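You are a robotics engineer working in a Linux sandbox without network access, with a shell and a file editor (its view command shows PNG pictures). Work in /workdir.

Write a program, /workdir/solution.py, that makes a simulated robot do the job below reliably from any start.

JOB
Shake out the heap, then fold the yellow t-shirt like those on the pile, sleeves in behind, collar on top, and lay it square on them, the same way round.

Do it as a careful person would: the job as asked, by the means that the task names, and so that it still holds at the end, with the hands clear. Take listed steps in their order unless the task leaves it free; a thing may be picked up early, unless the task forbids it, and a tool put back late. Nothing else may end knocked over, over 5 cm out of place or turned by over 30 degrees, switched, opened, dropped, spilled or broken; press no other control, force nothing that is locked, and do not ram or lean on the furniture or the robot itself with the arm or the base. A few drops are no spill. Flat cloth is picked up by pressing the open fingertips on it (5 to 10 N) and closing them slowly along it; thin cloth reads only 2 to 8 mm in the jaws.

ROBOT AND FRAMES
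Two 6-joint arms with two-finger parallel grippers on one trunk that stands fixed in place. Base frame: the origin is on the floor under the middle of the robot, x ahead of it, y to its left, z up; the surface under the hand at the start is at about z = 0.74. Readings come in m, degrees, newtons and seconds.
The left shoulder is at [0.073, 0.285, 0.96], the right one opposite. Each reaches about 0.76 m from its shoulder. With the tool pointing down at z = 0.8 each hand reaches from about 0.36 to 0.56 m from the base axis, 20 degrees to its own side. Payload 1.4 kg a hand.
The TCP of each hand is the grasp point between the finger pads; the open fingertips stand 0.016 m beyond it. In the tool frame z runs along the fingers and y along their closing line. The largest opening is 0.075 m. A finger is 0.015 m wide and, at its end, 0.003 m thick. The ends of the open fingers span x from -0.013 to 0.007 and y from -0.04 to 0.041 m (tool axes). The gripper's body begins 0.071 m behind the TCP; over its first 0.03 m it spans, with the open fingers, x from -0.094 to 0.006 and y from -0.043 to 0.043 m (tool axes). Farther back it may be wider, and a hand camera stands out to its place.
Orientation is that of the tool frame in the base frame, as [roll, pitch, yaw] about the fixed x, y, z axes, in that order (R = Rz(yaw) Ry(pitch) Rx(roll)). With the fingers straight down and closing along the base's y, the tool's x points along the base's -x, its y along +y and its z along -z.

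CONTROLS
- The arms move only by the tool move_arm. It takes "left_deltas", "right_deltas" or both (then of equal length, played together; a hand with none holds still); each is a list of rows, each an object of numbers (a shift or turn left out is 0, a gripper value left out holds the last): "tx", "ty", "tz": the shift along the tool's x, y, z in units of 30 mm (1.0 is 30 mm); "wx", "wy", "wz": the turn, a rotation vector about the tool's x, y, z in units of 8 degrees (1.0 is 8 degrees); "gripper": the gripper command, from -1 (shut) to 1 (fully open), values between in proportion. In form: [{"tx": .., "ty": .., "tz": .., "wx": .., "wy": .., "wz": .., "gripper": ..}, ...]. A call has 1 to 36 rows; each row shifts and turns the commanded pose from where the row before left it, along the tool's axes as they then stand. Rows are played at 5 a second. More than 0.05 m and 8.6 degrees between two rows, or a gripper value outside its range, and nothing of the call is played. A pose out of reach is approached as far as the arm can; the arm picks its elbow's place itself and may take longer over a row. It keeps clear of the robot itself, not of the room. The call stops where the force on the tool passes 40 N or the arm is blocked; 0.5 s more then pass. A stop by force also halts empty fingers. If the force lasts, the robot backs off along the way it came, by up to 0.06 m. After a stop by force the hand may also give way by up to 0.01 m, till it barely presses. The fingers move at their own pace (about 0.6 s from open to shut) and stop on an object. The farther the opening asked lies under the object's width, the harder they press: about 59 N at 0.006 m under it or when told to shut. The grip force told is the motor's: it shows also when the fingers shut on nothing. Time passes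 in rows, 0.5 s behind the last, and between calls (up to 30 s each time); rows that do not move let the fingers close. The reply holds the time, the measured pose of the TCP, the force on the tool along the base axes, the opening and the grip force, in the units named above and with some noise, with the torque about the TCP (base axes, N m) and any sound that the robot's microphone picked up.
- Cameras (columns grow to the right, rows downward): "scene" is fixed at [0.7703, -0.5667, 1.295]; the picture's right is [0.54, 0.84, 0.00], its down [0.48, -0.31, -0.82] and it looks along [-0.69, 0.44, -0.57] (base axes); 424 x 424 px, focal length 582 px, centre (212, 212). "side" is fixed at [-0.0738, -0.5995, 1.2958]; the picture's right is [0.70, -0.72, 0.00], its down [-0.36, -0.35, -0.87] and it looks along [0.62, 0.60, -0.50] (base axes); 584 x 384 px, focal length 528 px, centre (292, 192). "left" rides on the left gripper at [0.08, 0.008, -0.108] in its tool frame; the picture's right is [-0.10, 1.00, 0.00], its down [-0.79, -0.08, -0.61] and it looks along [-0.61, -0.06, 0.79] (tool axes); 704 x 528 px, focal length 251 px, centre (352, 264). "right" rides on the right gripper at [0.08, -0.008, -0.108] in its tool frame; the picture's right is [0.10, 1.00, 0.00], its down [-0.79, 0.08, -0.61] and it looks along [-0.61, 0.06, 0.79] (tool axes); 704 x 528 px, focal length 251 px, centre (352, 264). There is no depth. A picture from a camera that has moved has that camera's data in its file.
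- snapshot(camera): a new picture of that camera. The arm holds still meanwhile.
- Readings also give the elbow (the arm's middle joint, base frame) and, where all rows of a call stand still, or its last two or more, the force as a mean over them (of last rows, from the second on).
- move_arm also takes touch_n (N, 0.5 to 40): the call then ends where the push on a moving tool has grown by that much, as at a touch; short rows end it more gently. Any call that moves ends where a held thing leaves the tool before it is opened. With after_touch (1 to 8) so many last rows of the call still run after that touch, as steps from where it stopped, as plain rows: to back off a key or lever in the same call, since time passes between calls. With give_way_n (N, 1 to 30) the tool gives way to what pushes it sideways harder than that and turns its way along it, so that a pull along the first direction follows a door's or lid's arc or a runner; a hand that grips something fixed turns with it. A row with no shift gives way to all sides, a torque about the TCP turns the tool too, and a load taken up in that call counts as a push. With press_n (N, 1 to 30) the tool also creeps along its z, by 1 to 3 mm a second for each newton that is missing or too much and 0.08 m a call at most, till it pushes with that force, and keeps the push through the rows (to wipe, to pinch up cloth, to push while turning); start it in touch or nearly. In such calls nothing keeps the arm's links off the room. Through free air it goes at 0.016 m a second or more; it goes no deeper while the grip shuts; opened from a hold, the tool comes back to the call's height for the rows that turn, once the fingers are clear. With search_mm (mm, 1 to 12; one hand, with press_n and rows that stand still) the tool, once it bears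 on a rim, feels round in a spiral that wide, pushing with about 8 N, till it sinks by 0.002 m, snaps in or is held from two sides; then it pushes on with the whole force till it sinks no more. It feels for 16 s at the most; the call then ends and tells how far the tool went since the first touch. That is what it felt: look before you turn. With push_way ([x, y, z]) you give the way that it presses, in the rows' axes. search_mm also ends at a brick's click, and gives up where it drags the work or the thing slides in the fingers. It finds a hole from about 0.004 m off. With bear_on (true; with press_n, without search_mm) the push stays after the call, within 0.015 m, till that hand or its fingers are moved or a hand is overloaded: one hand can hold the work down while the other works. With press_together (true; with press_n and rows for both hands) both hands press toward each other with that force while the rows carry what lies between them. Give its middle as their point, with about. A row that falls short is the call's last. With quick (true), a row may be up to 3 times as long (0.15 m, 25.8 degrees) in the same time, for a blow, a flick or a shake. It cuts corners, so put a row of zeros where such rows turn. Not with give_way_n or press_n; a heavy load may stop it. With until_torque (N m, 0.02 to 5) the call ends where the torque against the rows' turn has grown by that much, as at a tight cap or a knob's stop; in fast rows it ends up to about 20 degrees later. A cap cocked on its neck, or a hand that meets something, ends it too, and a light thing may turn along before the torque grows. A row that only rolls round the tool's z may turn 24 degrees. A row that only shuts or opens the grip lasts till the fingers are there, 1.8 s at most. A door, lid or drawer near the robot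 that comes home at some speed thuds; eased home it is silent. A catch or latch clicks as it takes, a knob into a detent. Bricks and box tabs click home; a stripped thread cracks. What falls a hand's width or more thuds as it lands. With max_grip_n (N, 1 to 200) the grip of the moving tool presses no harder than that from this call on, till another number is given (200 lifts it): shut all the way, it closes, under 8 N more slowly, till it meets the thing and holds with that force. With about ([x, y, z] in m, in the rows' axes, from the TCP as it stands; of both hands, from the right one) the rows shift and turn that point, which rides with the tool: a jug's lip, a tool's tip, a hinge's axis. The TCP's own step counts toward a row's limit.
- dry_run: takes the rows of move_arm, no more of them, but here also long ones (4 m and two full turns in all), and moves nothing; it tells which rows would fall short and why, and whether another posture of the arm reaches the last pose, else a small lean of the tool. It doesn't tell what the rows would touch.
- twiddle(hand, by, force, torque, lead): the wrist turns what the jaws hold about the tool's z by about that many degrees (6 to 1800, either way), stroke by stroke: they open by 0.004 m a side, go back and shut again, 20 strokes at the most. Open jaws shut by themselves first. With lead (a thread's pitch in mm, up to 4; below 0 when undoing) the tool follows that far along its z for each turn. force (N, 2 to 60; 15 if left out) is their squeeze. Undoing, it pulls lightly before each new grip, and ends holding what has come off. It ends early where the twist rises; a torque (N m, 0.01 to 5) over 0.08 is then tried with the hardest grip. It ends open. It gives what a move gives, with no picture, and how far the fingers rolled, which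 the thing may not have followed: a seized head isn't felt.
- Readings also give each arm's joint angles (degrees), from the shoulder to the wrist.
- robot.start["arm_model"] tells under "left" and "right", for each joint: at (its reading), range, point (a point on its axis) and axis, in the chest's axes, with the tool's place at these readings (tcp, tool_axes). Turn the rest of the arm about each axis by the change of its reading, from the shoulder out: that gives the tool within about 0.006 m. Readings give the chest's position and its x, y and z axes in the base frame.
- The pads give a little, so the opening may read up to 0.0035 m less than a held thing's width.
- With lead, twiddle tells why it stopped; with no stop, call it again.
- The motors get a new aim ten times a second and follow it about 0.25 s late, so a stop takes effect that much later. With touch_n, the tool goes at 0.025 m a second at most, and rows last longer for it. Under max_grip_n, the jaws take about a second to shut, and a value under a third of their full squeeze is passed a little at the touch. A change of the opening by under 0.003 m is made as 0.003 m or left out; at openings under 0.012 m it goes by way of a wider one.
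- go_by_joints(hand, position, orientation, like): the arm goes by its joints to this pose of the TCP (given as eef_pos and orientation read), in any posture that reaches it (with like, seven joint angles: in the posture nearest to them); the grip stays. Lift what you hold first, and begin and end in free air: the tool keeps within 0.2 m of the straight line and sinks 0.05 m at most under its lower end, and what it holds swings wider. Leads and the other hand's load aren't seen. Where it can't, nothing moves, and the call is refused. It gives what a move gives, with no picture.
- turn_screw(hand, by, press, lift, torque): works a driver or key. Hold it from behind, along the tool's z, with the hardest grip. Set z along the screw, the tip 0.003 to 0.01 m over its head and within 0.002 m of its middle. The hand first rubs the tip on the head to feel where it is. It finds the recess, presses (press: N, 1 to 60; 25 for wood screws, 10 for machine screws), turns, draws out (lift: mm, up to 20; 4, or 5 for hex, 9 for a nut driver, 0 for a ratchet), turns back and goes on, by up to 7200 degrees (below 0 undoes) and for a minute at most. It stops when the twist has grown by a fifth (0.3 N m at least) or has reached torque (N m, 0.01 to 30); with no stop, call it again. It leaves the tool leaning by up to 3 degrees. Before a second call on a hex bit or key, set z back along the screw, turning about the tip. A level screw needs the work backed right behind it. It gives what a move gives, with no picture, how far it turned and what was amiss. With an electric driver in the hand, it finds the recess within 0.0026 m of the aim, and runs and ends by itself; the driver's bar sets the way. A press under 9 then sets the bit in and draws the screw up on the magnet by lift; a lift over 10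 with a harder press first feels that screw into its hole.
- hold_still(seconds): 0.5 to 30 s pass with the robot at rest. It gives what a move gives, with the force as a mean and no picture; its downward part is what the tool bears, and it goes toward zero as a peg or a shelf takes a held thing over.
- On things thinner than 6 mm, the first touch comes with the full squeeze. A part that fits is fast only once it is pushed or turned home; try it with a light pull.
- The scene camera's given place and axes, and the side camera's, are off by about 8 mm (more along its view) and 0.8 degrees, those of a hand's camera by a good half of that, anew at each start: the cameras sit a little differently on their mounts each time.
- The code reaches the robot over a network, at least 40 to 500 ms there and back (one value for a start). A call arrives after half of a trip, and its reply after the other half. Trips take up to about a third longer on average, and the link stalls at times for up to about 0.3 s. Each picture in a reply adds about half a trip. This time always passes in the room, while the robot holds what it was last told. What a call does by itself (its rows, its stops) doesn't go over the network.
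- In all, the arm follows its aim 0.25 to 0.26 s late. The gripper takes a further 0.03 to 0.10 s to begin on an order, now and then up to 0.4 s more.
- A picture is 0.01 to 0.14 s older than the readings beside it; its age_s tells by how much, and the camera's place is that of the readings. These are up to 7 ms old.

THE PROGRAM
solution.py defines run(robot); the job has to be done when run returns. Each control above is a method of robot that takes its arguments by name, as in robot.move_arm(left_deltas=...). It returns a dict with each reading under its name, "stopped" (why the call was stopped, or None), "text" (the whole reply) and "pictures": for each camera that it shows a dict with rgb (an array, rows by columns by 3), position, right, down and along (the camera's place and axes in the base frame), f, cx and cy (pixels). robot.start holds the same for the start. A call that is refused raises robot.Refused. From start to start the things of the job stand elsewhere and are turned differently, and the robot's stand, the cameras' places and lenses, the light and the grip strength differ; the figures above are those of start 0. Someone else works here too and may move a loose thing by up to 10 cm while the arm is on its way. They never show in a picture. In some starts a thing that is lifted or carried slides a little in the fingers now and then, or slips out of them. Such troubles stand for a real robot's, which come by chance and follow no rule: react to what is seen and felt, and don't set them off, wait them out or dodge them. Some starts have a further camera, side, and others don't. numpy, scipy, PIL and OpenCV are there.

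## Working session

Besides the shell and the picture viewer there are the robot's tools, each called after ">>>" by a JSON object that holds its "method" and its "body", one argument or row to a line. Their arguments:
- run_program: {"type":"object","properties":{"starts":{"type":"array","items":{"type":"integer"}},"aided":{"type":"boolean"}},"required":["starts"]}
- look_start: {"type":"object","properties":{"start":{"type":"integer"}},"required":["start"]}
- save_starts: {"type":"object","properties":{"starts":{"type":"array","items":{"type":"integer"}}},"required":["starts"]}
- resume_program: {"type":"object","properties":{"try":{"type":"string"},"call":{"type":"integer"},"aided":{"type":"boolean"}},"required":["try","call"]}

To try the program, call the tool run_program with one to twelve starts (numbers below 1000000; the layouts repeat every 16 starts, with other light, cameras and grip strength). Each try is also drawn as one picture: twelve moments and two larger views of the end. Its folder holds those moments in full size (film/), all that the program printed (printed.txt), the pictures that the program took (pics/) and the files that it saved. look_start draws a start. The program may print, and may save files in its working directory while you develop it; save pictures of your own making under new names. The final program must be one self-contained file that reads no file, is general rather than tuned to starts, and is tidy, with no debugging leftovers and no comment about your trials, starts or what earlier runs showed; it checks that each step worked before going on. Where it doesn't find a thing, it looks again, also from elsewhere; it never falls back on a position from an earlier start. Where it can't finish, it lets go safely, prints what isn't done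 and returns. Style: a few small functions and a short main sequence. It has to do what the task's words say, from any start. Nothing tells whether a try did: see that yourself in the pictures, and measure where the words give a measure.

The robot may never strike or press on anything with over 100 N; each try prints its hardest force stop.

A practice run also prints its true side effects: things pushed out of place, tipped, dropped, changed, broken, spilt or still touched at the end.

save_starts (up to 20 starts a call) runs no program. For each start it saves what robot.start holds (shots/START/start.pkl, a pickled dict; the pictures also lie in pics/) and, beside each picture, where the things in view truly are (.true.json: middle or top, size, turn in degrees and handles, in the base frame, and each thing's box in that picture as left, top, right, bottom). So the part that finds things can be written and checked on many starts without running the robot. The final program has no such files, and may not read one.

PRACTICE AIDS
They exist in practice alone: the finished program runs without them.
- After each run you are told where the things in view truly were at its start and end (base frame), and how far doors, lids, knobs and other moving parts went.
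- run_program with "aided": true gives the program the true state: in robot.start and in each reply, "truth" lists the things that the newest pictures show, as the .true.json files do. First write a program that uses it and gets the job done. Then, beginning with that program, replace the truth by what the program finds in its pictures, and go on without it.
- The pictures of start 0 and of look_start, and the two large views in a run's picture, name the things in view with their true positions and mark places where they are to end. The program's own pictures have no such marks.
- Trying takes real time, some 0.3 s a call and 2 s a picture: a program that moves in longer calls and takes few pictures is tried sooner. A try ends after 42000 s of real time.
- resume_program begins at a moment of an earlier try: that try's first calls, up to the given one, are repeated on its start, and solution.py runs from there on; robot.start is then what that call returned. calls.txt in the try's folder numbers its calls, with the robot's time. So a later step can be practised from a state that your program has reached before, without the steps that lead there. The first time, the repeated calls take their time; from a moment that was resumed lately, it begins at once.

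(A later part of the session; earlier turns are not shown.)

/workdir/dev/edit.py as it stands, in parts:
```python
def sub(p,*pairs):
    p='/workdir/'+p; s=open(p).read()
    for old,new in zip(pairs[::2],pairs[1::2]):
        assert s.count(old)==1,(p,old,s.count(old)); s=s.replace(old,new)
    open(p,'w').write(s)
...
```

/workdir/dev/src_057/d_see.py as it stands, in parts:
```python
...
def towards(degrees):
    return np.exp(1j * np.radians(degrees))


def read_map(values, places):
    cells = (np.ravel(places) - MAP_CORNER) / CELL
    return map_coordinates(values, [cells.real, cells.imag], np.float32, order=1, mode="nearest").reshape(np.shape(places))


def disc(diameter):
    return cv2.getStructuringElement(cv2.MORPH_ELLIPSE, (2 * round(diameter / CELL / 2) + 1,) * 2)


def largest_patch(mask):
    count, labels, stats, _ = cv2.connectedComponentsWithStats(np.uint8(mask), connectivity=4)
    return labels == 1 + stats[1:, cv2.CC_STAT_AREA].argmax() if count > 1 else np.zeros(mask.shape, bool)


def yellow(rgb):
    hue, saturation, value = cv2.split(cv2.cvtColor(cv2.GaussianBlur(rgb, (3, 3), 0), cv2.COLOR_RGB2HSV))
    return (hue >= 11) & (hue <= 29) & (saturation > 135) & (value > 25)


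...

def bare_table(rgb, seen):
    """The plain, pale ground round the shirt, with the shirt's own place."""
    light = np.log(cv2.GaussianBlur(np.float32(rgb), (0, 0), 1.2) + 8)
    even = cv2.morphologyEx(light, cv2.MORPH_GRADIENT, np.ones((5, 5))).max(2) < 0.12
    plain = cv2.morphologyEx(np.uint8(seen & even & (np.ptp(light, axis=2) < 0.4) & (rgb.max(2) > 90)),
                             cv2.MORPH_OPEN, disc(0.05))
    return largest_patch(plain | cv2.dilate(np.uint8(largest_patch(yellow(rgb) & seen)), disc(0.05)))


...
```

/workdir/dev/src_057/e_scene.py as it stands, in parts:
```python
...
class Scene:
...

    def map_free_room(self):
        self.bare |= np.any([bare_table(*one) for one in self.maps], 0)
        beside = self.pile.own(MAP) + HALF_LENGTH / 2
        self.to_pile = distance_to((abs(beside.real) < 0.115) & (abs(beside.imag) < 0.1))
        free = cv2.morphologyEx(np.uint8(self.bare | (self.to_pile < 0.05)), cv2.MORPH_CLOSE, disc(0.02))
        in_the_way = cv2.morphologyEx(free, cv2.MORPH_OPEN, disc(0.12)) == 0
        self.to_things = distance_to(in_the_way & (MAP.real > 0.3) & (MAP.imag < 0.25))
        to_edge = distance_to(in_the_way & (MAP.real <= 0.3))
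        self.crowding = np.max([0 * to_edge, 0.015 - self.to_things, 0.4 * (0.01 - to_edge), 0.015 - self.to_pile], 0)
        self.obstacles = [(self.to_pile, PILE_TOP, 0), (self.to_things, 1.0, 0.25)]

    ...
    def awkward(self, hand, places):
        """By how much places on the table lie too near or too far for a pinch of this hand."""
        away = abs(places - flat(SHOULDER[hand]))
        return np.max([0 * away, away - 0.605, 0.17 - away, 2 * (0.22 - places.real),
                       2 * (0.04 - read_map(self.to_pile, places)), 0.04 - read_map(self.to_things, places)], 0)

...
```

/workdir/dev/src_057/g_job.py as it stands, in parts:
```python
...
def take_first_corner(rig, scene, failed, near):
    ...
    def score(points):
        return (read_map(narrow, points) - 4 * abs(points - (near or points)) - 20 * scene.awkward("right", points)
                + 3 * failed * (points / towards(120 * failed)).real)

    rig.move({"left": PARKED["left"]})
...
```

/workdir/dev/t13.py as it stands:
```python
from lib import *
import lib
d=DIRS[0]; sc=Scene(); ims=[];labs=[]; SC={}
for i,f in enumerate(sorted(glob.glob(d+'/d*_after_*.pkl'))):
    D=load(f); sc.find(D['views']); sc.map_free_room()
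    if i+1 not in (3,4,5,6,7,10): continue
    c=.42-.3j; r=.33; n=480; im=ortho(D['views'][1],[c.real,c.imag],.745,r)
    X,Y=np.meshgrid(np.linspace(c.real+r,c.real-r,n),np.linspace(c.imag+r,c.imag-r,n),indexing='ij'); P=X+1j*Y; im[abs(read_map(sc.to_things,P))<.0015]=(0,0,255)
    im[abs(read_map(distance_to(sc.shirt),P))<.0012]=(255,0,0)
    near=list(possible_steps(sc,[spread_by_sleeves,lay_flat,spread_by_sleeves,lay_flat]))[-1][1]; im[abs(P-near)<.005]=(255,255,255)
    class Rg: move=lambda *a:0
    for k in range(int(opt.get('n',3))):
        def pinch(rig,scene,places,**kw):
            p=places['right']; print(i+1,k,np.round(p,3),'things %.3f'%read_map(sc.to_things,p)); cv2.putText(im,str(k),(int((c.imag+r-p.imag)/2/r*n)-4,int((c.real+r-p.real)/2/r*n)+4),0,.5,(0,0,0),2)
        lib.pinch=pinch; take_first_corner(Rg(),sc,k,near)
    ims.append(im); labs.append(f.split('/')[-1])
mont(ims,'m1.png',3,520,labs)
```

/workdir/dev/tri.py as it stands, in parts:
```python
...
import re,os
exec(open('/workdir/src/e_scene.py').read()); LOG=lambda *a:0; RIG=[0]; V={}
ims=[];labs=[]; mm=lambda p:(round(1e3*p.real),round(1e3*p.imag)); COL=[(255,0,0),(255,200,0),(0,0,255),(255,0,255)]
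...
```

```bash
cd /workdir; cat src/a_head.py src/b_arm.py src/f_handle.py
```

```text
"""Shake out a crumpled t-shirt, fold it and lay it on the pile of folded ones."""
import itertools
from collections import namedtuple

import cv2
import numpy as np
from scipy.ndimage import distance_transform_edt, map_coordinates
from scipy.optimize import least_squares
from scipy.spatial import cKDTree
from scipy.spatial.transform import Rotation

cv2.setNumThreads(1)

HANDS = ("left", "right")
TABLE = 0.74
WIDE_OPEN = 0.075


# ---------------------------------------------------------------- the arms
# A pose is [x, y, z, tilt, side, roll]: the point between the fingertips, the outward tilt
# of the hand in the plane of its arm, and the angles of the last two joints.

SHOULDER = {"left": np.array([0.06, 0.3, 0.96]), "right": np.array([0.06, -0.3, 0.96])}
DOWN = np.diag([-1.0, 1.0, -1.0])
UPPER_ARM, FOREARM, FOREARM_BEND = 0.264, 0.2522, 13.76
TCP_TO_TIP, WRIST_TO_TIP = np.array([-0.003, 0.0, 0.016]), np.array([0.041, 0.0, 0.182])
JOINT_LOW = np.array([-140, -80, 35, -83, -80, -113])
JOINT_HIGH = np.array([140, 112, 165, 83, 80, 113])


def turn(axis, degrees):
    c, s = np.cos(np.radians(degrees)), np.sin(np.radians(degrees))
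    return np.array({"x": [[1, 0, 0], [0, c, -s], [0, s, c]],
                     "y": [[c, 0, s], [0, 1, 0], [-s, 0, c]],
                     "z": [[c, -s, 0], [s, c, 0], [0, 0, 1]]}[axis])


def heading(v):
    return np.degrees(np.arctan2(v[1], v[0]))


def links(q):
    """Upper arm, forearm and hand as vectors in the arm's plane, and the tool's axes."""
    wrist = turn("y", q[1] + q[2] + q[3] - 180)
    axes = wrist @ turn("x", q[4]) @ turn("z", q[5]) @ DOWN
    return (turn("y", q[1])[:, 2] * UPPER_ARM, turn("y", q[1] + q[2] - FOREARM_BEND)[:, 2] * FOREARM,
            axes @ WRIST_TO_TIP - 0.074 * wrist[:, 2], axes)


def tool_at(hand, q):
    upper, fore, rest, axes = links(q)
    plane = turn("z", q[0])
    return SHOULDER[hand] + plane @ (upper + fore + rest + [0.02, 0, 0]), plane @ axes


def sag(q):
    """How far the joints give under the arm's weight, in degrees."""
    upper, fore, rest = (v[0] for v in links(q)[:3])
    return np.array([0, 1.05 * upper + 0.67 * fore + 0.3 * rest, 0.67 * fore + 0.3 * rest, 1.6 * rest, 0, 0])


def joints_for(hand, pose):
    """Joint angles for a pose; an arm that is too short for it comes out overstretched."""
    tilt, side, roll = pose[3:]
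    rest = links([0, 0, 0, 180 - tilt, side, roll])[2]
    x, y, z = pose[:3] - SHOULDER[hand]
    out = np.sqrt(max(x * x + y * y - rest[1] ** 2, 1e-6))
    r, z = out - 0.02 - rest[0], z - rest[2]
    straight = (r * r + z * z - UPPER_ARM ** 2 - FOREARM ** 2) / (2 * UPPER_ARM * FOREARM)
    elbow = np.arccos(np.clip(straight, -1, 1)) - max(straight - 1, 0)
    q1 = heading([z, r]) - heading([UPPER_ARM + FOREARM * np.cos(elbow), FOREARM * np.sin(elbow)])
    q2 = np.degrees(elbow) + FOREARM_BEND
    return np.array([heading([x, y]) - heading([out, rest[1]]), q1, q2, 180 - tilt - q1 - q2, side, roll])


def pose_of(hand, position, axes):
    plane = turn("z", -heading(position - axes @ WRIST_TO_TIP - SHOULDER[hand])) @ axes
    tilt, side = heading([-plane[2, 2], plane[0, 2]]), np.degrees(np.arcsin(plane[1, 2]))
    roll = heading(((turn("y", -tilt) @ turn("x", side)).T @ plane @ DOWN)[:, 0])
    return np.array([*position, tilt, side, roll])


def in_reach(hand, pose):
    q = joints_for(hand, pose)
    return bool(np.all((q > JOINT_LOW) & (q < JOINT_HIGH)))


def within_reach(hand, pose):
    """The pose, with the hand tilted just as far as the arm needs."""
    tilted = (pose + np.array([0, 0, 0, more, 0, 0]) for more in sorted(range(-30, 50), key=abs))
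    return next((one for one in tilted if in_reach(hand, one)), np.array(pose, float))


def raised(poses, by):
    return {hand: pose + np.array([0, 0, by, 0, 0, 0]) for hand, pose in poses.items()}


View = namedtuple("View", "rgb place axes f centre")


class Interrupted(Exception):
    """A move was stopped, or a step did not have its effect."""


class Empty(Interrupted):
    """The cloth is not in the fingers."""


class Rig:
    """The robot, moved and read in true coordinates."""

    def __init__(self, robot):
        self.robot, self.reading = robot, robot.start
        self.errors = {hand: np.zeros(12) for hand in HANDS}   # joint zeros, camera shift, camera turn
        self.opening = dict.fromkeys(HANDS, WIDE_OPEN)
        self.mount, self.adrift = {}, False
        self.take_over()

    def read_tool(self, hand):
        axes = Rotation.from_euler("xyz", self.reading[hand + "_orientation"], degrees=True).as_matrix()
        return self.reading[hand + "_eef_pos"] + axes @ TCP_TO_TIP, axes

    def read_joints(self, hand):
        return joints_for(hand, pose_of(hand, *self.read_tool(hand)))

    def true_tool(self, hand):
        q = self.read_joints(hand)
        return tool_at(hand, q + sag(q) + self.errors[hand][:6])

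    def width(self, hand):
        return self.reading[hand + "_gripper_width"]

    def take_over(self):
        """Go on from where the hands have got to."""
        self.command = {hand: self.read_tool(hand) for hand in HANDS}
        self.pose = {hand: pose_of(hand, *self.true_tool(hand)) for hand in HANDS}

    def anchor(self):
        """A stop leaves the commanded poses in doubt; set them to those that are read."""
        self.wait(0.5)
        self.take_over()
        self.adrift = False
        for hand in HANDS:
            try:
                self.robot.go_by_joints(hand=hand, position=self.reading[hand + "_eef_pos"], like=self.reading[hand + "_joint angles"],
                                        orientation=self.reading[hand + "_orientation"])
            except self.robot.Refused as refusal:
                LOG(self, 'anchor refused', refusal)
                self.adrift = True

    def interrupt(self, reason):
        self.anchor()
        raise (Empty if "left the tool" in reason else Interrupted)(reason)

    def as_read(self, hand, q):
        return q - sag(q) - self.errors[hand][:6]

    def command_for(self, hand, pose):
        return tool_at(hand, self.as_read(hand, joints_for(hand, within_reach(hand, pose))))

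    def rows_to(self, step, quick):
        """Rows for one step, for both hands, as many as its speed and the robot's limits ask for."""
        goal = {hand: within_reach(hand, step[hand]) if hand in step else self.pose[hand] for hand in HANDS}
        opening = {hand: step.get(hand + "_opening", self.opening[hand]) for hand in HANDS}
        farthest = max(np.linalg.norm(goal[hand][:3] - self.pose[hand][:3]) for hand in HANDS)
        least = max(step.get("rows", 1), int(np.ceil(farthest / (0.2 * step.get("speed", 0.7 if quick else 0.24)))))
        for count in range(least, least + 40):
            rows, ends, fits = {hand: [] for hand in HANDS}, dict(self.command), True
            for hand, part in itertools.product(HANDS, np.arange(1, count + 1) / count):
                here, axes = ends[hand]
                if hand in step:
                    ends[hand] = self.command_for(hand, self.pose[hand] + part * (goal[hand] - self.pose[hand]))
                shift = (axes.T @ (ends[hand][0] - ends[hand][1] @ TCP_TO_TIP - here) + TCP_TO_TIP) / 0.03
                spin = Rotation.from_matrix(axes.T @ ends[hand][1]).as_rotvec(degrees=True) / 8
                grip = (self.opening[hand] + part * (opening[hand] - self.opening[hand])) / 0.0375 - 1
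                if "rows" not in step:
                    grip = opening[hand] / 0.0375 - 1
                fits &= max(np.linalg.norm(shift) / 1.65, np.linalg.norm(spin) / 1.06) < (3 if quick else 1)
                rows[hand].append(dict(zip(("tx", "ty", "tz", "wx", "wy", "wz", "gripper"),
                                           map(float, [*shift, *spin, np.clip(grip, -1, 1)]))))
            if fits:
                self.command, self.pose, self.opening = ends, goal, opening
                return rows
        raise Interrupted("no smooth way to that pose")

    def move(self, *steps, quick=False):
        """Play steps such as dict(left=pose, right_opening=0.04, speed=0.1) one after the other."""
        if self.adrift:
            self.anchor()
        parts = [self.rows_to(step, quick) for step in steps]
        rows = {hand: sum((part[hand] for part in parts), []) for hand in HANDS}
        for first in range(0, len(rows["left"]), 36):
            self.reading = self.robot.move_arm(**{hand + "_deltas": rows[hand][first:first + 36] for hand in HANDS},
                                               **({"quick": True} if quick else {}))
            short = [line for line in self.reading["text"].splitlines() if "out of reach" in line]
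            if self.reading["stopped"] or short:
                self.interrupt(self.reading["stopped"] or short[0])
        if max(np.linalg.norm(self.read_tool(hand)[0] - self.command[hand][0]) for hand in HANDS) > 0.06:
            self.interrupt("a hand did not get to its place")

    def wait(self, seconds):
        self.reading = self.robot.hold_still(seconds=seconds)

    def snapshot(self, hand):
        """A picture with the joint angles and the camera's nominal place on the hand."""
        picture = self.robot.snapshot(camera=hand)["pictures"][hand]
        position, axes = self.read_tool(hand)
        if hand not in self.mount:
            camera = np.stack([picture[key] for key in ("right", "down", "along")], 1)
            self.mount[hand] = axes.T @ (picture["position"] - position), Rotation.from_matrix(axes.T @ camera).as_matrix()
        return hand, self.read_joints(hand), picture

    def camera(self, hand, q, errors):
        position, axes = tool_at(hand, q + sag(q) + errors[:6])
        place, camera = self.mount[hand]
        return (position + axes @ (place + errors[6:9]),
                axes @ Rotation.from_rotvec(errors[9:], degrees=True).as_matrix() @ camera)

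    def view(self, shot):
        hand, q, picture = shot
        return View(picture["rgb"], *self.camera(hand, q, self.errors[hand]), picture["f"],
                    np.array([picture["cx"], picture["cy"]]) - 0.5)

    def see(self, hand):
        return self.view(self.snapshot(hand))


# ---------------------------------------------------------------- handling cloth

PINCH_OPENING, THINNEST = 0.03, 0.0006


def openings(hands, width):
    return {hand + "_opening": width for hand in hands}


def axes_at(poses):
    return {hand: tool_at(hand, joints_for(hand, pose))[1] for hand, pose in poses.items()}


def way_up(rig, scene, poses, heights):
    """Poses straight above these, turned no more than need be."""
    places, axes = {hand: flat(pose) for hand, pose in poses.items()}, axes_at(poses)
    floor, way = max(pose[2] for pose in poses.values()), [poses]
    for height in heights:
        way.append(postures(rig, scene, places, floor + height, axes, way[-1]))
    return way[1:]


def pushed_down(hand, pose, depth):
    """The command that presses straight down on something at this pose, given the way the joints yield."""
    out = unit(flat(pose) - flat(SHOULDER[hand]))
    return pose - depth * np.array([0.45 * out.real, 0.45 * out.imag, 1, 90, 0, 0])


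def pressing(rig, hand):
    """The command with which a hand that touches presses with about 6 N; an arm gives the more, the farther it reaches."""
    pose = rig.pose[hand]
    give = max(0.01, 0.085 * abs(flat(pose) - flat(SHOULDER[hand])) ** 2)
    return pushed_down(hand, pose, np.clip(give - (rig.true_tool(hand)[0][2] - pose[2]), 0, 0.025))


def levelled(rig, hand):
    """The present command, turned so that both fingertips bear alike."""
    closing = rig.true_tool(hand)[1][:, 1]
    back = Rotation.from_rotvec(np.clip(closing[2], -0.06, 0.06) * np.cross([0, 0, 1], closing)).as_matrix()
    return pose_of(hand, rig.pose[hand][:3], back @ axes_at(rig.pose)[hand])


def gather(rig, slides, opening):
    """Close the pressed fingertips slowly along the cloth."""
    pressed = {hand: levelled(rig, hand) for hand in slides}

    def closed_to(width):
        sliding = {hand: pressed[hand] + (1 - width / opening) * slides[hand] for hand in slides}
        return {**raised(sliding, 0.05 * width), **openings(slides, width), "rows": 2}

    shut = {**closed_to(0), "rows": 1}, {"rows": 2}
    try:
        rig.move(*map(closed_to, np.linspace(opening, 0.013, round(opening / 0.01))), *shut)
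    except Empty:   # loose folds that settle between the closing fingers can end the call early
        LOG(rig, 'settled')
        rig.move(*shut)
    LOG(rig, 'shut', [(h, rig.width(h)) for h in slides])


def pinch(rig, scene, places, closing=None, turning=1, opening=PINCH_OPENING, inward=0, lean=0, height=TABLE):
    """Press the open fingertips on the cloth and close them along it; two hands may lean and slide toward each other."""
    wanted, ends, middle = {}, {}, np.mean(list(places.values()))
    for hand, place in places.items():
        natural, to_other = 1j * unit(place - flat(SHOULDER[hand])), unit(middle - place + 1e-9)
        way = closing or natural
        wanted[hand] = pointing(way * np.sign((way * np.sqrt(turning + 0j) / natural).real), lean * to_other)
        ends[hand] = place + inward * to_other
    poses = raised(postures(rig, scene, places, height - 0.008, wanted), 0.008)
    shut = postures(rig, scene, ends, height, axes_at(poses), poses) if inward else poses
    top, *way_down = way_up(rig, scene, poses, (0.012, 0.04, 0.08, 0.12))[::-1]
    rig.move(*travel(rig, scene, top, opening), *way_down,
             {**{hand: pushed_down(hand, poses[hand], 0.009) for hand in places}, "rows": 2})
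    LOG(rig, 'pressed', {h: (round((rig.true_tool(h)[0][2] - rig.pose[h][2]) * 1e3, 1), rig.reading[h + '_wrist_force'][2], poses[h].round(3).tolist()) for h in places})
    rig.move({hand: pressing(rig, hand) for hand in places})
    LOG(rig, 'level', {h: (round(73 * rig.true_tool(h)[1][2, 1], 1), rig.reading[h + '_wrist_force'][2]) for h in places})
    gather(rig, {hand: shut[hand] - poses[hand] for hand in places}, opening)
    rig.move(shut)
    check_hold(rig, places, 0.0012)


def check_hold(rig, hands, thinnest=THINNEST):
    if min(rig.width(hand) for hand in hands) < thinnest:
        raise Empty


def let_go(rig, scene, hands):
    """Open the fingers and lift them out of the cloth."""
    here = {hand: rig.pose[hand] for hand in hands}
    rig.move({**raised(here, 0.002), **openings(hands, PINCH_OPENING), "rows": 1}, {"rows": 2},
             *way_up(rig, scene, here, (0.015, 0.035, 0.07, 0.105, 0.14)))


def shake(rig, hands):
    top = {hand: rig.pose[hand] for hand in hands}
    rig.move(*[raised(top, -0.11), {}, top, {}] * 2, quick=True)
    check_hold(rig, hands)


class Hold:
    """Both hands holding the cloth. Its way points across the line between them, with the left hand on the left."""

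    def __init__(self, rig, scene):
        self.rig, self.scene, self.poses = rig, scene, rig.pose
        left, right = (flat(rig.pose[hand]) for hand in HANDS)
        self.middle, self.way, self.span = (left + right) / 2, unit(left - right) / 1j, abs(left - right)
        self.height, self.lean = rig.pose["right"][2], 0
        self.twist = {hand: unit(flat(axes[:, 1])) / self.way for hand, axes in axes_at(rig.pose).items()}
        self.sideways = dict.fromkeys(HANDS, 0)

    def lean_in(self, degrees):
        """From now on, point the fingers this much farther toward each other than they are."""
        for (hand, axes), side in zip(axes_at(self.poses).items(), (-1, 1)):
            self.sideways[hand] = np.degrees(np.arcsin((flat(axes[:, 2]) / self.way).imag)) + side * degrees

    def step(self, middle, way, height, lean=0):
        self.middle, self.way, self.height, self.lean = middle, way, height, lean
        places = {"left": middle + 0.5j * way * self.span, "right": middle - 0.5j * way * self.span}
        wanted = {hand: pointing(way * self.twist[hand], way * (lean + 1j * self.sideways[hand])) for hand in HANDS}
        self.poses = postures(self.rig, self.scene, places, height, wanted, self.poses)
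        return self.poses

    def steps(self, middle, way, height, lean=0, speed=0.22):
        """Steps of one row each along a straight line; they keep the span while the hands turn."""
        start, first, low, leaning = self.middle, self.way, self.height, self.lean
        angle = np.angle(way / first, deg=True)
        count = int(max(abs(angle) / 7, np.hypot(abs(middle - start), np.abs(height - low).max()) / (0.2 * speed))) + 1
        return [self.step(start + part * (middle - start), first * towards(part * angle), low + part * (height - low),
                          leaning + part * (lean - leaning)) for part in np.arange(1, count + 1) / count]

    def move(self, *steps, quick=False):
        self.rig.move(*steps, quick=quick)
        check_hold(self.rig, HANDS)

    def lift(self, middle, way, height):
        self.move(*self.steps(self.middle, self.way, self.height + 0.085), *self.steps(middle, way, height))

    def stretch(self, most, by=0.025):
        """Part the hands until the cloth between them is taut."""
        while self.span < most:
            self.span += by
            self.move(self.step(self.middle, self.way, self.height))
            pull = flat(np.subtract(self.rig.reading["right_wrist_force"], self.rig.reading["left_wrist_force"])) / 2
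            reached = abs(flat(self.rig.true_tool("left")[0] - self.rig.true_tool("right")[0]))
            LOG(self.rig, 'stretch', round(self.span, 3), round(reached, 3), round((pull / self.way).imag, 1))
            if (pull / self.way).imag > 3:
                self.span = reached - 0.003
                self.move(self.step(self.middle, self.way, self.height))
                return

    def lay(self, place, above, *path):
        """Draw the hanging cloth down onto the table so that it trails behind the hands, by way of (ahead, height) points."""
        self.move(*self.steps(place.at(above[0]), place.way, TABLE + above[1]), {"rows": 2})
        self.move(*(step for ahead, height, speed in path
                    for step in self.steps(place.at(ahead), place.way, TABLE + height, 20 - 45 * height, speed)))
        PEEK(self.rig, 'low')
        let_go(self.rig, self.scene, HANDS)


def take(rig, scene, left, right, **manner):
    pinch(rig, scene, {"left": left, "right": right}, **manner)
    return Hold(rig, scene)


def back_off(rig, scene):
    """Move the hands up, apart and toward the middle of their reach."""
    places = {hand: flat(pose) + np.clip(0.35 - pose[0], -0.03, 0.03) + 0.04j * (hand == "left") for hand, pose in rig.pose.items()}
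    heights = [pose[2] + np.clip(1.1 - pose[2], -0.03, 0.12) for pose in rig.pose.values()]
    rig.move(postures(rig, scene, places, heights, axes_at(rig.pose), rig.pose))


def put_down(rig, scene):
    """Lower whatever hangs from the hands onto the free table, and let go."""
    holding = [hand for hand in HANDS if THINNEST <= rig.width(hand) < 0.012 and rig.pose[hand][2] > TABLE + 0.12][-1:]
    rig.move({**openings(set(HANDS) - set(holding), 0.04), "rows": 1}, {"rows": 2})
    back_off(rig, scene)
    for hand in holding:
        free = scene.best_place(0.12 + 0.15 * towards(np.arange(0, 360, 45)), 0, dict.fromkeys(HANDS, 0.12), 0.15 - 0.1j).at(0.12)
        rig.move(*travel(rig, scene, {other: PARKED[other] for other in HANDS if other != hand}, 0.04))
        rig.move({hand: [*rig.pose[hand][:2], TABLE + 0.5, 50, 0, 0]},
                 {hand: [free.real + 0.03, free.imag - 0.06, TABLE + 0.5, 60, 0, 0]},
                 {hand: [free.real, free.imag + 0.03, TABLE + 0.06, 35, 0, 0]})
        let_go(rig, scene, holding)
```

View /workdir/dev/m1.png

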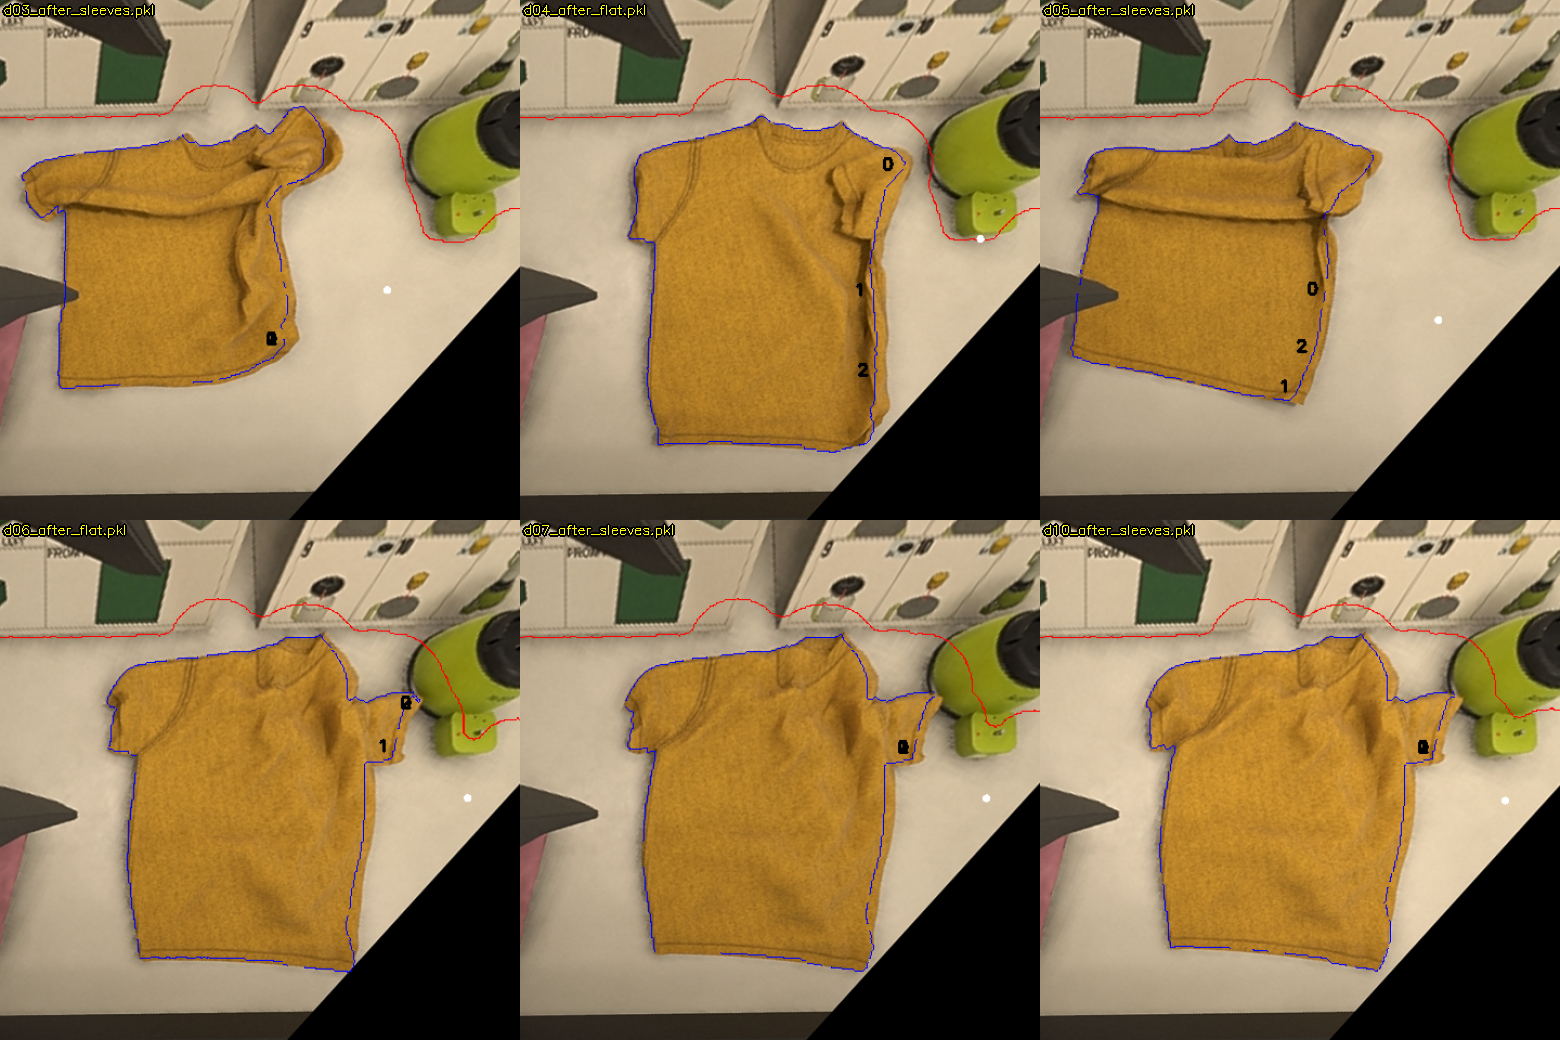

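```bash
cd /workdir
cat > /tmp/e.py <<'E'
exec(open('dev/edit.py').read())
sub('src/d_see.py','''def bare_table(rgb, seen):
    """The plain, pale ground round the shirt, with the shirt's own place."""''','''def bare_table(rgb, seen, under_shirt):
    """The plain, pale ground round the shirt; if asked, with the shirt's own place and its shadow."""''',
'''    return largest_patch(plain | cv2.dilate(np.uint8(largest_patch(yellow(rgb) & seen)), disc(0.05)))
''','''    ground = largest_patch(plain | cv2.dilate(np.uint8(largest_patch(yellow(rgb) & seen)), disc(0.05)))
    return ground if under_shirt else ground & (plain > 0)
''')
sub('src/e_scene.py','''    def map_free_room(self):
        self.bare |= np.any([bare_table(*one) for one in self.maps], 0)
''','''    def map_free_room(self):
        """The heap's first place counts as free; later the shirt may lean on things, and only bare ground is added."""
        self.bare |= np.any([bare_table(*one, under_shirt=not self.bare.any()) for one in self.maps], 0)
''')
sub('src/g_job.py','''        return (read_map(narrow, points) - 4 * abs(points - (near or points)) - 20 * scene.awkward("right", points)
                + 3 * failed * (points / towards(120 * failed)).real)
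''','''        return (read_map(narrow, points) - 20 * scene.awkward("right", points)
                - 2 * (2 - failed) * abs(points - (near or points)) + 3 * failed * (points / towards(120 * failed)).real)
''')
E
python3 /tmp/e.py; cd dev; time python3 t13.py 058_start95; cat t12.py; grep -n "NAMES *=" dbg.py; cat ../runs/058_start95/log.txt | tail -30
```

```text
3 0 (0.319-0.314j) things 0.238
3 1 (0.272-0.06j) things 0.330
3 2 (0.319-0.314j) things 0.238
4 0 (0.53-0.429j) things 0.055
4 1 (0.224-0.157j) things 0.380
4 2 (0.224-0.398j) things 0.253
5 0 (0.382-0.314j) things 0.207
5 1 (0.258-0.278j) things 0.303
5 2 (0.258-0.278j) things 0.303
6 0 (0.462-0.455j) things 0.050
6 1 (0.226-0.161j) things 0.378
6 2 (0.218-0.394j) things 0.261
7 0 (0.46-0.455j) things 0.051
7 1 (0.228-0.154j) things 0.376
7 2 (0.219-0.398j) things 0.259
10 0 (0.46-0.455j) things 0.051
10 1 (0.23-0.149j) things 0.374
10 2 (0.222-0.396j) things 0.257
"""dry op A and op C in all recorded flats: worst strain"""
from t6 import *
import lib
if not os.path.exists('flats.pkl'):
    out=[]
    for s in pickle.load(open('strips.pkl','rb')):
        k,n=s['flat'].split('/'); d=sorted(glob.glob('/workdir/runs/04[678]_start%s'%k))[-1]; sc=Scene()
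        for f in (d+'/d01_after_None.pkl',glob.glob(d+'/d02_*.pkl')[0],glob.glob(d+'/d%s_*.pkl'%n)[0]):
            D=load(f)
            if len(D['views'])==3: sc.find(D['views']); sc.map_free_room()
        e=outline(sc.shirt); whole,hem=(match(e,p,(-54,55)) for p in (FLAT,HEM)); col=sc.collar(whole) or sc.collar(hem)
        S={k:(np.float32(v) if getattr(v,'dtype',0)==np.float64 else tuple(v) if k=='pile' else v) for k,v in sc.__dict__.items() if k not in('views','maps','obstacles')}
        out.append(dict(name=s['flat'],scene=S,fit=(col,unit(col-hem.at(HEM_END.real)),1)))
    pickle.dump(out,open('flats.pkl','wb'))
for s in sorted(pickle.load(open('flats.pkl','rb')),key=lambda s:int(s['name'][:2])%16):
    sc=scene_of(s); bp=sc.best_place; P=[]; o=''
    for old in (0,):
        def best(shape,aim,t,far,m):
            P.append(bp(shape,-10,{"left":[.09j,.18+.09j],"right":t["right"]},far) if old else bp(shape,aim,t,far,m)); return P[-1]
        sc.best_place=best; H=dry(sc,fold_sides,Fit(*s['fit'])); rig=Rig(R())
        e=strain(rig,sc,{h:joints_for(h,H[-2][h]) for h in HANDS}); p=P[-1]
        o+=' | %3d y %.2f r %.3f strain %2d #%d left %s'%(np.round(np.angle(p.way,deg=1)),p.origin.imag,abs(p.at(.18+.053j)-flat(SHOULDER['left'])),1e3*e.max(),e.argmax(),H[-2]['left'][3:].round())
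    print(s['name'],o)
    del sc.best_place; sc.collar=lambda s:None; st=Fit(P[-1].at(.18+.215),P[-1].way,1); sc.edge_from=lambda h,p,w:p+.08*w
    H=dry(sc,fold_onto_pile,st); print('       opC',desc(H[3]),'|',desc(H[5]),[int(1e3*strain(rig,sc,{h:joints_for(h,Q[h]) for h in HANDS}).max()) for Q in H[3:]])
62:NAMES = dict(shake_out='shake', spread_by_sleeves='sleeves', lay_flat='flat', fold_sides='sides', fold_onto_pile='pile', take_off_pile='off')
 326.0 0 neckline [0.053 0.016 0.02 ]
 348.4 0 d08_after_shake call 156
 348.4 0 area 0.119 whole 0.55 10 near 0.69 -4 far 0.43 -7 top 0.67 -18 other 0.60 36 stray 0.190
 348.4 0 neckline [0.019 0.015 0.016]
 348.4 0 neckline [0.049 0.017 0.019]
 348.4 0 neckline [0.022 0.019 0.021]
 385.1 0 d09_after_shake call 167
 385.1 0 area 0.119 whole 0.55 9 near 0.69 -5 far 0.42 -8 top 0.67 -19 other 0.60 36 stray 0.189
 385.1 0 neckline [0.019 0.015 0.013]
 385.1 0 neckline [0.049 0.036 0.031]
 414.0 0 d10_after_sleeves call 179
 414.0 0 area 0.119 whole 0.55 9 near 0.69 -5 far 0.42 -8 top 0.67 -19 other 0.61 36 stray 0.189
 414.0 0 neckline [0.014 0.016 0.014]
 414.0 0 neckline [0.044 0.036 0.042]
 442.5 0 d11_after_shake call 191
 442.5 0 area 0.119 whole 0.55 9 near 0.69 -5 far 0.43 -8 top 0.67 -19 other 0.61 36 stray 0.189
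 442.5 0 neckline [0.02  0.018 0.015]
 442.5 0 neckline [0.052 0.036 0.031]
 469.2 0 d12_after_sleeves call 203
 469.2 0 area 0.119 whole 0.55 9 near 0.69 -6 far 0.42 -9 top 0.67 -19 other 0.60 36 stray 0.190
 469.2 0 neckline [0.015 0.019 0.019]
 469.2 0 neckline [0.05  0.033 0.034]
 498.0 0 d13_after_shake call 215
 498.0 0 area 0.118 whole 0.55 9 near 0.69 -5 far 0.42 -8 top 0.67 -19 other 0.61 36 stray 0.190
 498.0 0 neckline [0.013 0.014 0.018]
 498.0 0 neckline [0.055 0.025 0.02 ]
 526.4 0 d14_after_sleeves call 227
 526.4 0 area 0.119 whole 0.55 9 near 0.69 -6 far 0.42 -8 top 0.67 -19 other 0.60 35 stray 0.190
 526.4 0 neckline [0.013 0.016 0.018]
 526.4 0 neckline [0.049 0.034 0.024]
real	0m7.032s
user	0m7.074s
sys	0m0.136s
```

View /workdir/dev/m1.png

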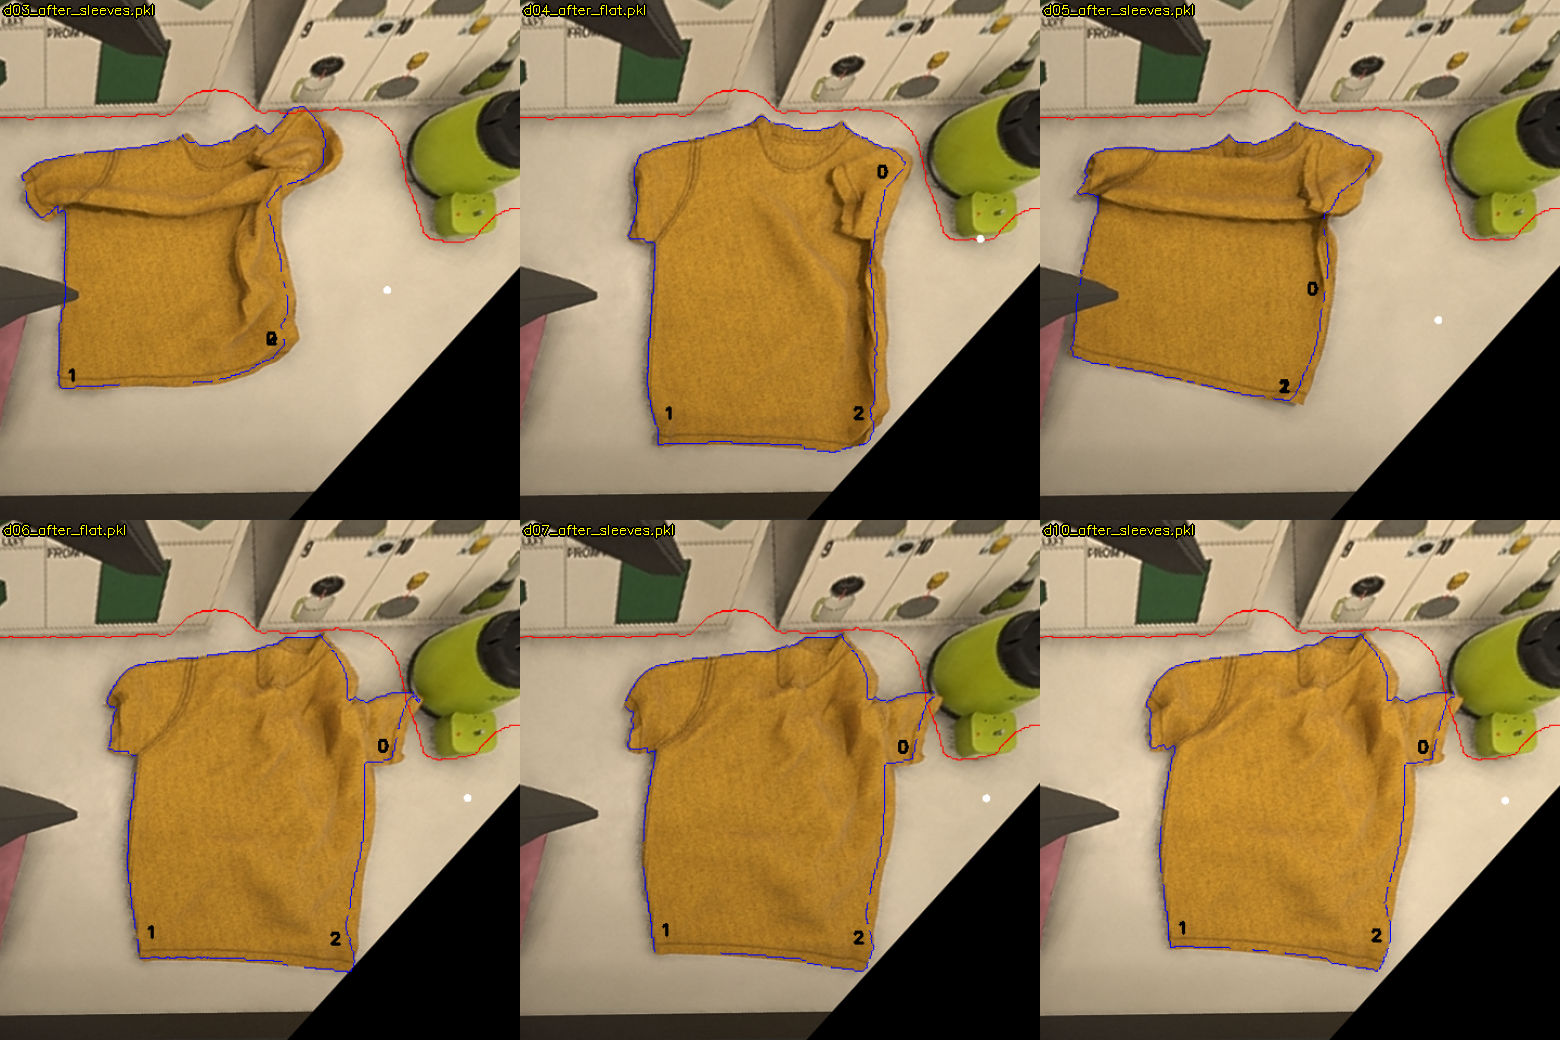

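```bash
cd /workdir; sed -n 128,182p runs/058_start95/calls.txt | cut -c1-210; cat dev/t6.py; cat dev/dry2.py
```

```text
128 287.7 s move_arm
129 290.0 s move_arm
130 295.6 s move_arm
131 295.6 s snapshot
132 295.8 s snapshot
133 302.6 s move_arm
134 302.7 s snapshot
135 308.6 s move_arm
136 309.4 s move_arm
137 318.1 s move_arm
138 318.9 s move_arm
139 320.5 s move_arm
140 321.7 s move_arm
141 325.9 s move_arm
142 326.0 s snapshot
143 326.2 s snapshot
144 333.0 s move_arm
145 333.1 s snapshot
146 339.1 s move_arm
147 340.2 s hold_still
148 341.0 s go_by_joints
149 341.8 s go_by_joints
150 343.0 s move_arm
151 344.2 s move_arm
152 348.3 s move_arm
153 348.4 s snapshot
154 348.5 s snapshot
155 355.3 s move_arm
156 355.4 s snapshot
157 361.7 s move_arm
158 362.5 s move_arm
159 372.8 s move_arm
160 373.6 s move_arm
161 379.6 s move_arm
162 380.8 s move_arm
163 385.0 s move_arm
164 385.1 s snapshot
165 385.2 s snapshot
166 392.1 s move_arm
167 392.1 s snapshot
168 396.1 s move_arm
169 401.1 s move_arm
170 401.9 s move_arm
171 404.9 s move_arm
172 405.7 s move_arm
173 407.3 s move_arm
174 408.5 s move_arm
175 413.9 s move_arm
176 414.0 s snapshot
177 414.1 s snapshot
178 420.9 s move_arm
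179 421.0 s snapshot
180 424.7 s move_arm
181 429.8 s move_arm
182 430.6 s move_arm
from lib import *
import lib
class R: start=pickle.load(open('/workdir/shots/0/start.pkl','rb'))
def scene_of(s):
    sc=Scene(); sc.__dict__.update(s['scene']); sc.pile=Fit(*sc.pile); sc.obstacles=[(sc.to_pile,PILE_TOP,0),(sc.to_things,1.,.25)]; return sc
def dry(sc,fn,*a):
    rig=Rig(R()); rig.pose={'left':np.array(OVER_SHIRT,float),'right':np.array(OVER_PILE['right'],float)}; H=[]
    def move(*steps,quick=False):
        for s in steps: rig.pose={h:np.array(s.get(h,rig.pose[h]),float) for h in HANDS}
        H.append(rig.pose)
    rig.move=move; rig.wait=lambda s:0; rig.width=lambda h:.007; rig.true_tool=lambda h:tool_at(h,joints_for(h,rig.pose[h])); sc.look=lambda r:0; lib.on_pile=lambda s:None
    fn(rig,sc,0,*a); return H
def desc(P):
    w=unit(flat(P['left'])-flat(P['right']))/1j; ax=axes_at(P)
    return ' '.join('%s(%3d,%3d,%3d)'%(h[0],k*np.degrees(np.arcsin((flat(ax[h][:,2])/w).imag)),np.degrees(np.arcsin((flat(ax[h][:,2])/w).real)),(np.angle(flat(ax[h][:,1])/w,deg=1)+90)%180-90) for h,k in zip(HANDS,(-1,1)))
if __name__=='__main__':
  for s in sorted(pickle.load(open('strips.pkl','rb')),key=lambda s:s['c1']-s['c0']):
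    sc=scene_of(s); st=Fit(*s['strip']); H=dry(sc,fold_onto_pile,st); k,n=s['name'].split('/')
    txt=open(sorted(glob.glob('/workdir/runs/04[678]_start%s/log.txt'%k))[-1]).read().split('d%s_after'%n)[1].split('_after')[0]
    print(s['name'],'shift %3d way %3d r %.3f'%(1e3*(s['c1']-s['c0']),np.angle(st.way,deg=1),abs(flat(H[3]['left'])-flat(SHOULDER['left']))),desc(H[3]),'|',desc(H[5]),' '.join('%s/%s'%x for x in re.findall(r"shut \[\('left', 0.00(\d+)\), \('right', 0.00(\d+)",txt)))
"""dry2.py DUMPS [-s also shake_out] [-n only choose]: the chosen step on a kinematic stand-in (no cloth) in saved scenes; report strain along all rows."""
import pickle,sys,os,glob,time,numpy as np
from scipy.spatial.transform import Rotation as Rot
FILES=[os.path.abspath(a) for a in sys.argv[1:] if a[0]!='-']; os.makedirs('/tmp/dry',exist_ok=True); os.chdir('/tmp/dry')
exec(compile(open('/workdir/solution.py').read(),'solution.py','exec'))
def load(f):
    d=pickle.load(open(f,'rb')); return [View(cv2.imdecode(v[0],1),*v[1:]) for v in d['views']]
class R:
    class Refused(Exception): pass
    def __init__(s,st): s.start=st; s.r=dict(st); s.n=0; s.worst=(0,); s.rows=[]; s.gap=(999,); s.leans=[]
    def move_arm(s,quick=False,**kw):
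        r=dict(s.r); s.n+=1
        for i in range(len(kw['left_deltas'])):
            J={}
            for h in HANDS:
                w=kw[h+'_deltas'][i]; p=np.array(r[h+'_eef_pos']); A=Rot.from_euler('xyz',r[h+'_orientation'],degrees=True).as_matrix()
                t=np.array([w['tx'],w['ty'],w['tz']])*.03; o=np.array([w['wx'],w['wy'],w['wz']])*8; k=3 if quick else 1
                assert np.linalg.norm(t)<=.05*k and np.linalg.norm(o)<=8.6*k
                p=p+A@t; A=A@Rot.from_rotvec(o,degrees=True).as_matrix(); P=pose_of(h,p+A@TCP_TO_TIP,A); J[h]=joints_for(h,P); s.rows.append((h,P))
                r[h+'_eef_pos']=list(p); r[h+'_orientation']=list(Rot.from_matrix(A).as_euler('xyz',degrees=True)); r[h+'_gripper_width']=max(.003,(w['gripper']+1)*.0375)
            e=strain(rig,scene,J); e[272:286]*=min(p[2] for _,p in s.rows[-2:])>.735; j=int(e.argmax())
            D=np.linalg.norm(balls('left',J['left'])[:,None]-balls('right',J['right']),axis=2)-RADII[:,None]-RADII; s.gap=min(s.gap,(int(1e3*D.min()),'%d-%d'%divmod(int(D.argmin()),16),s.n))
            if e[j]>s.worst[0]: s.worst=(round(float(e[j]),3),('arm%d-%d'%divmod(j,16) if j<256 else 'trunk%d-%d'%divmod(j-256,8) if j<272 else 'room%d-%d'%divmod(j-272,7) if j<286 else 'joint%d'%(j-286)),'call',s.n,s.rows[-2][1].round(2).tolist(),s.rows[-1][1].round(2).tolist())
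        span=np.linalg.norm(np.subtract(r['left_eef_pos'],r['right_eef_pos'])); r['right_wrist_force']=[0,10.*(span>(.385 if abs(r["left_eef_pos"][1]-r["right_eef_pos"][1])<.25 else .46)),0]
        P=dict(s.rows[-2:]); w=unit(flat(P['left'])-flat(P['right']))/1j; ax=axes_at(P)
        if r['left_gripper_width']<.01: s.leans.append(' '.join('%s(%d,%d,%d)'%(h[0],k*np.degrees(np.arcsin((flat(ax[h][:,2])/w).imag)),np.degrees(np.arcsin((flat(ax[h][:,2])/w).real)),(np.angle(flat(ax[h][:,1])/w,deg=1)+90)%180-90) for h,k in zip(HANDS,(-1,1))))
        r['text']=''; r['t']+=.2*len(kw['left_deltas'])+.7; s.r=r; return r
    def hold_still(s,seconds): return s.r
    def snapshot(s,camera): return dict(pictures={camera:s.start['pictures'][camera]})
V.update(eval(os.environ.get('V','{}')))
DUMP=lambda *a,**k:None
places=[]; _bp=Scene.best_place
def best_place(*a):
    p=_bp(*a); places.append(p); c=(p.at(np.array(a[1]))-MAP_CORNER)/CELL; cv2.polylines(IM[-1],[np.int32(np.c_[c.imag,c.real])],True,{10:(255,0,0),5:(0,0,255)}.get(a[2],(0,150,0)),2); return p
Scene.best_place=best_place

IM=[];LABS=[]; NOTES=[]
TE=[0]
def trailing_end(rig,scene,hand,inset=0):
    TE[0]+=not inset
    return flat(rig.pose['right'])+(.08+.08j if hand=='right' else .2j if TE[0]%6==1 else .31j)
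_pinch=pinch
def pinch(rig,scene,pl,*a,**k):
    for h,p in pl.items():
        c=(p-MAP_CORNER)/CELL
        if robot.n<3: cv2.circle(IM[-1],(int(c.imag),int(c.real)),4,(255,0,0) if h=='left' else (0,0,255),-1)
    return _pinch(rig,scene,pl,*a,**k)
def LOG(rig,*a):
    if a[0] in ('neckline','own') or str(a[0])[:4] in ('area','pile') or (a[0]=='strained' and not a[1]): NOTES.append(' '.join(map(str,a[:-1] if a[0]=='strained' else a)))
for f in FILES:
    robot=R(pickle.load(open('/workdir/shots/0/start.pkl','rb'))); rig=RIG[0]=Rig(robot); scene=Scene(); IM.append(None)
    k=re.search(r'start(\d+)',f).group(1)
    for g in [sorted(glob.glob('/workdir/runs/*_start%s/d01_after_None.pkl'%k))[-1],f]: scene.find(load(g)); scene.map_free_room()
    scene.find=lambda v:True; scene.map_free_room=lambda:None; scene.look(rig); robot.worst=(0,); robot.gap=(999,); robot.leans=[]; robot.n=0; NOTES.clear(); IM[-1]=mosaic(scene.maps)[...,::-1].copy(); e=''; n=len(places)
    if '-m' in sys.argv: IM[-1][scene.to_things<0]//=2; IM[-1][~scene.bare,0]=255; IM[-1][abs(scene.to_pile)<.003]=0
    INV={b:globals()[a] for a,b in NAMES.items()}; last=[shake_out]+[INV[n] for g in sorted(glob.glob(os.path.dirname(f)+'/d*_after_*.pkl')) for n in [g[:-4].split('after_')[1]] if g<=f and n in INV]; TE[0]=0
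    step=next_step(scene,last); name=step and NAMES[step[0].__name__]
    try: step and (name!='shake' or '-s' in sys.argv) and '-n' not in sys.argv and step[0](rig,scene,0,*step[1:])
    except Interrupted as x: e=repr(x)
    LABS.append(f.split('start')[-1][:6]+' '+str(name))
    if name=='shake' and step[1]: c=(step[1]-MAP_CORNER)/CELL; cv2.circle(IM[-1],(int(c.imag),int(c.real)),7,(0,0,0),2)
    pass; print(f[14:17],LABS[-1],*(NOTES if '-l' not in sys.argv else [robot.gap]+[robot.leans[i]+' |' for i in (0,-2,-1) if robot.leans]),'cost %.3f'%places[-1].share**.5 if len(places)>n else '',robot.worst if robot.worst[0]>(.0125 if 'trunk' in str(robot.worst) else .006) else '',e)
sys.path.insert(0,'/workdir/dev'); from mont import mont
mont([i[60:370,80:500][::-1,::-1].copy() for i in IM],'/workdir/dev/m1.png',7,275,LABS)
```

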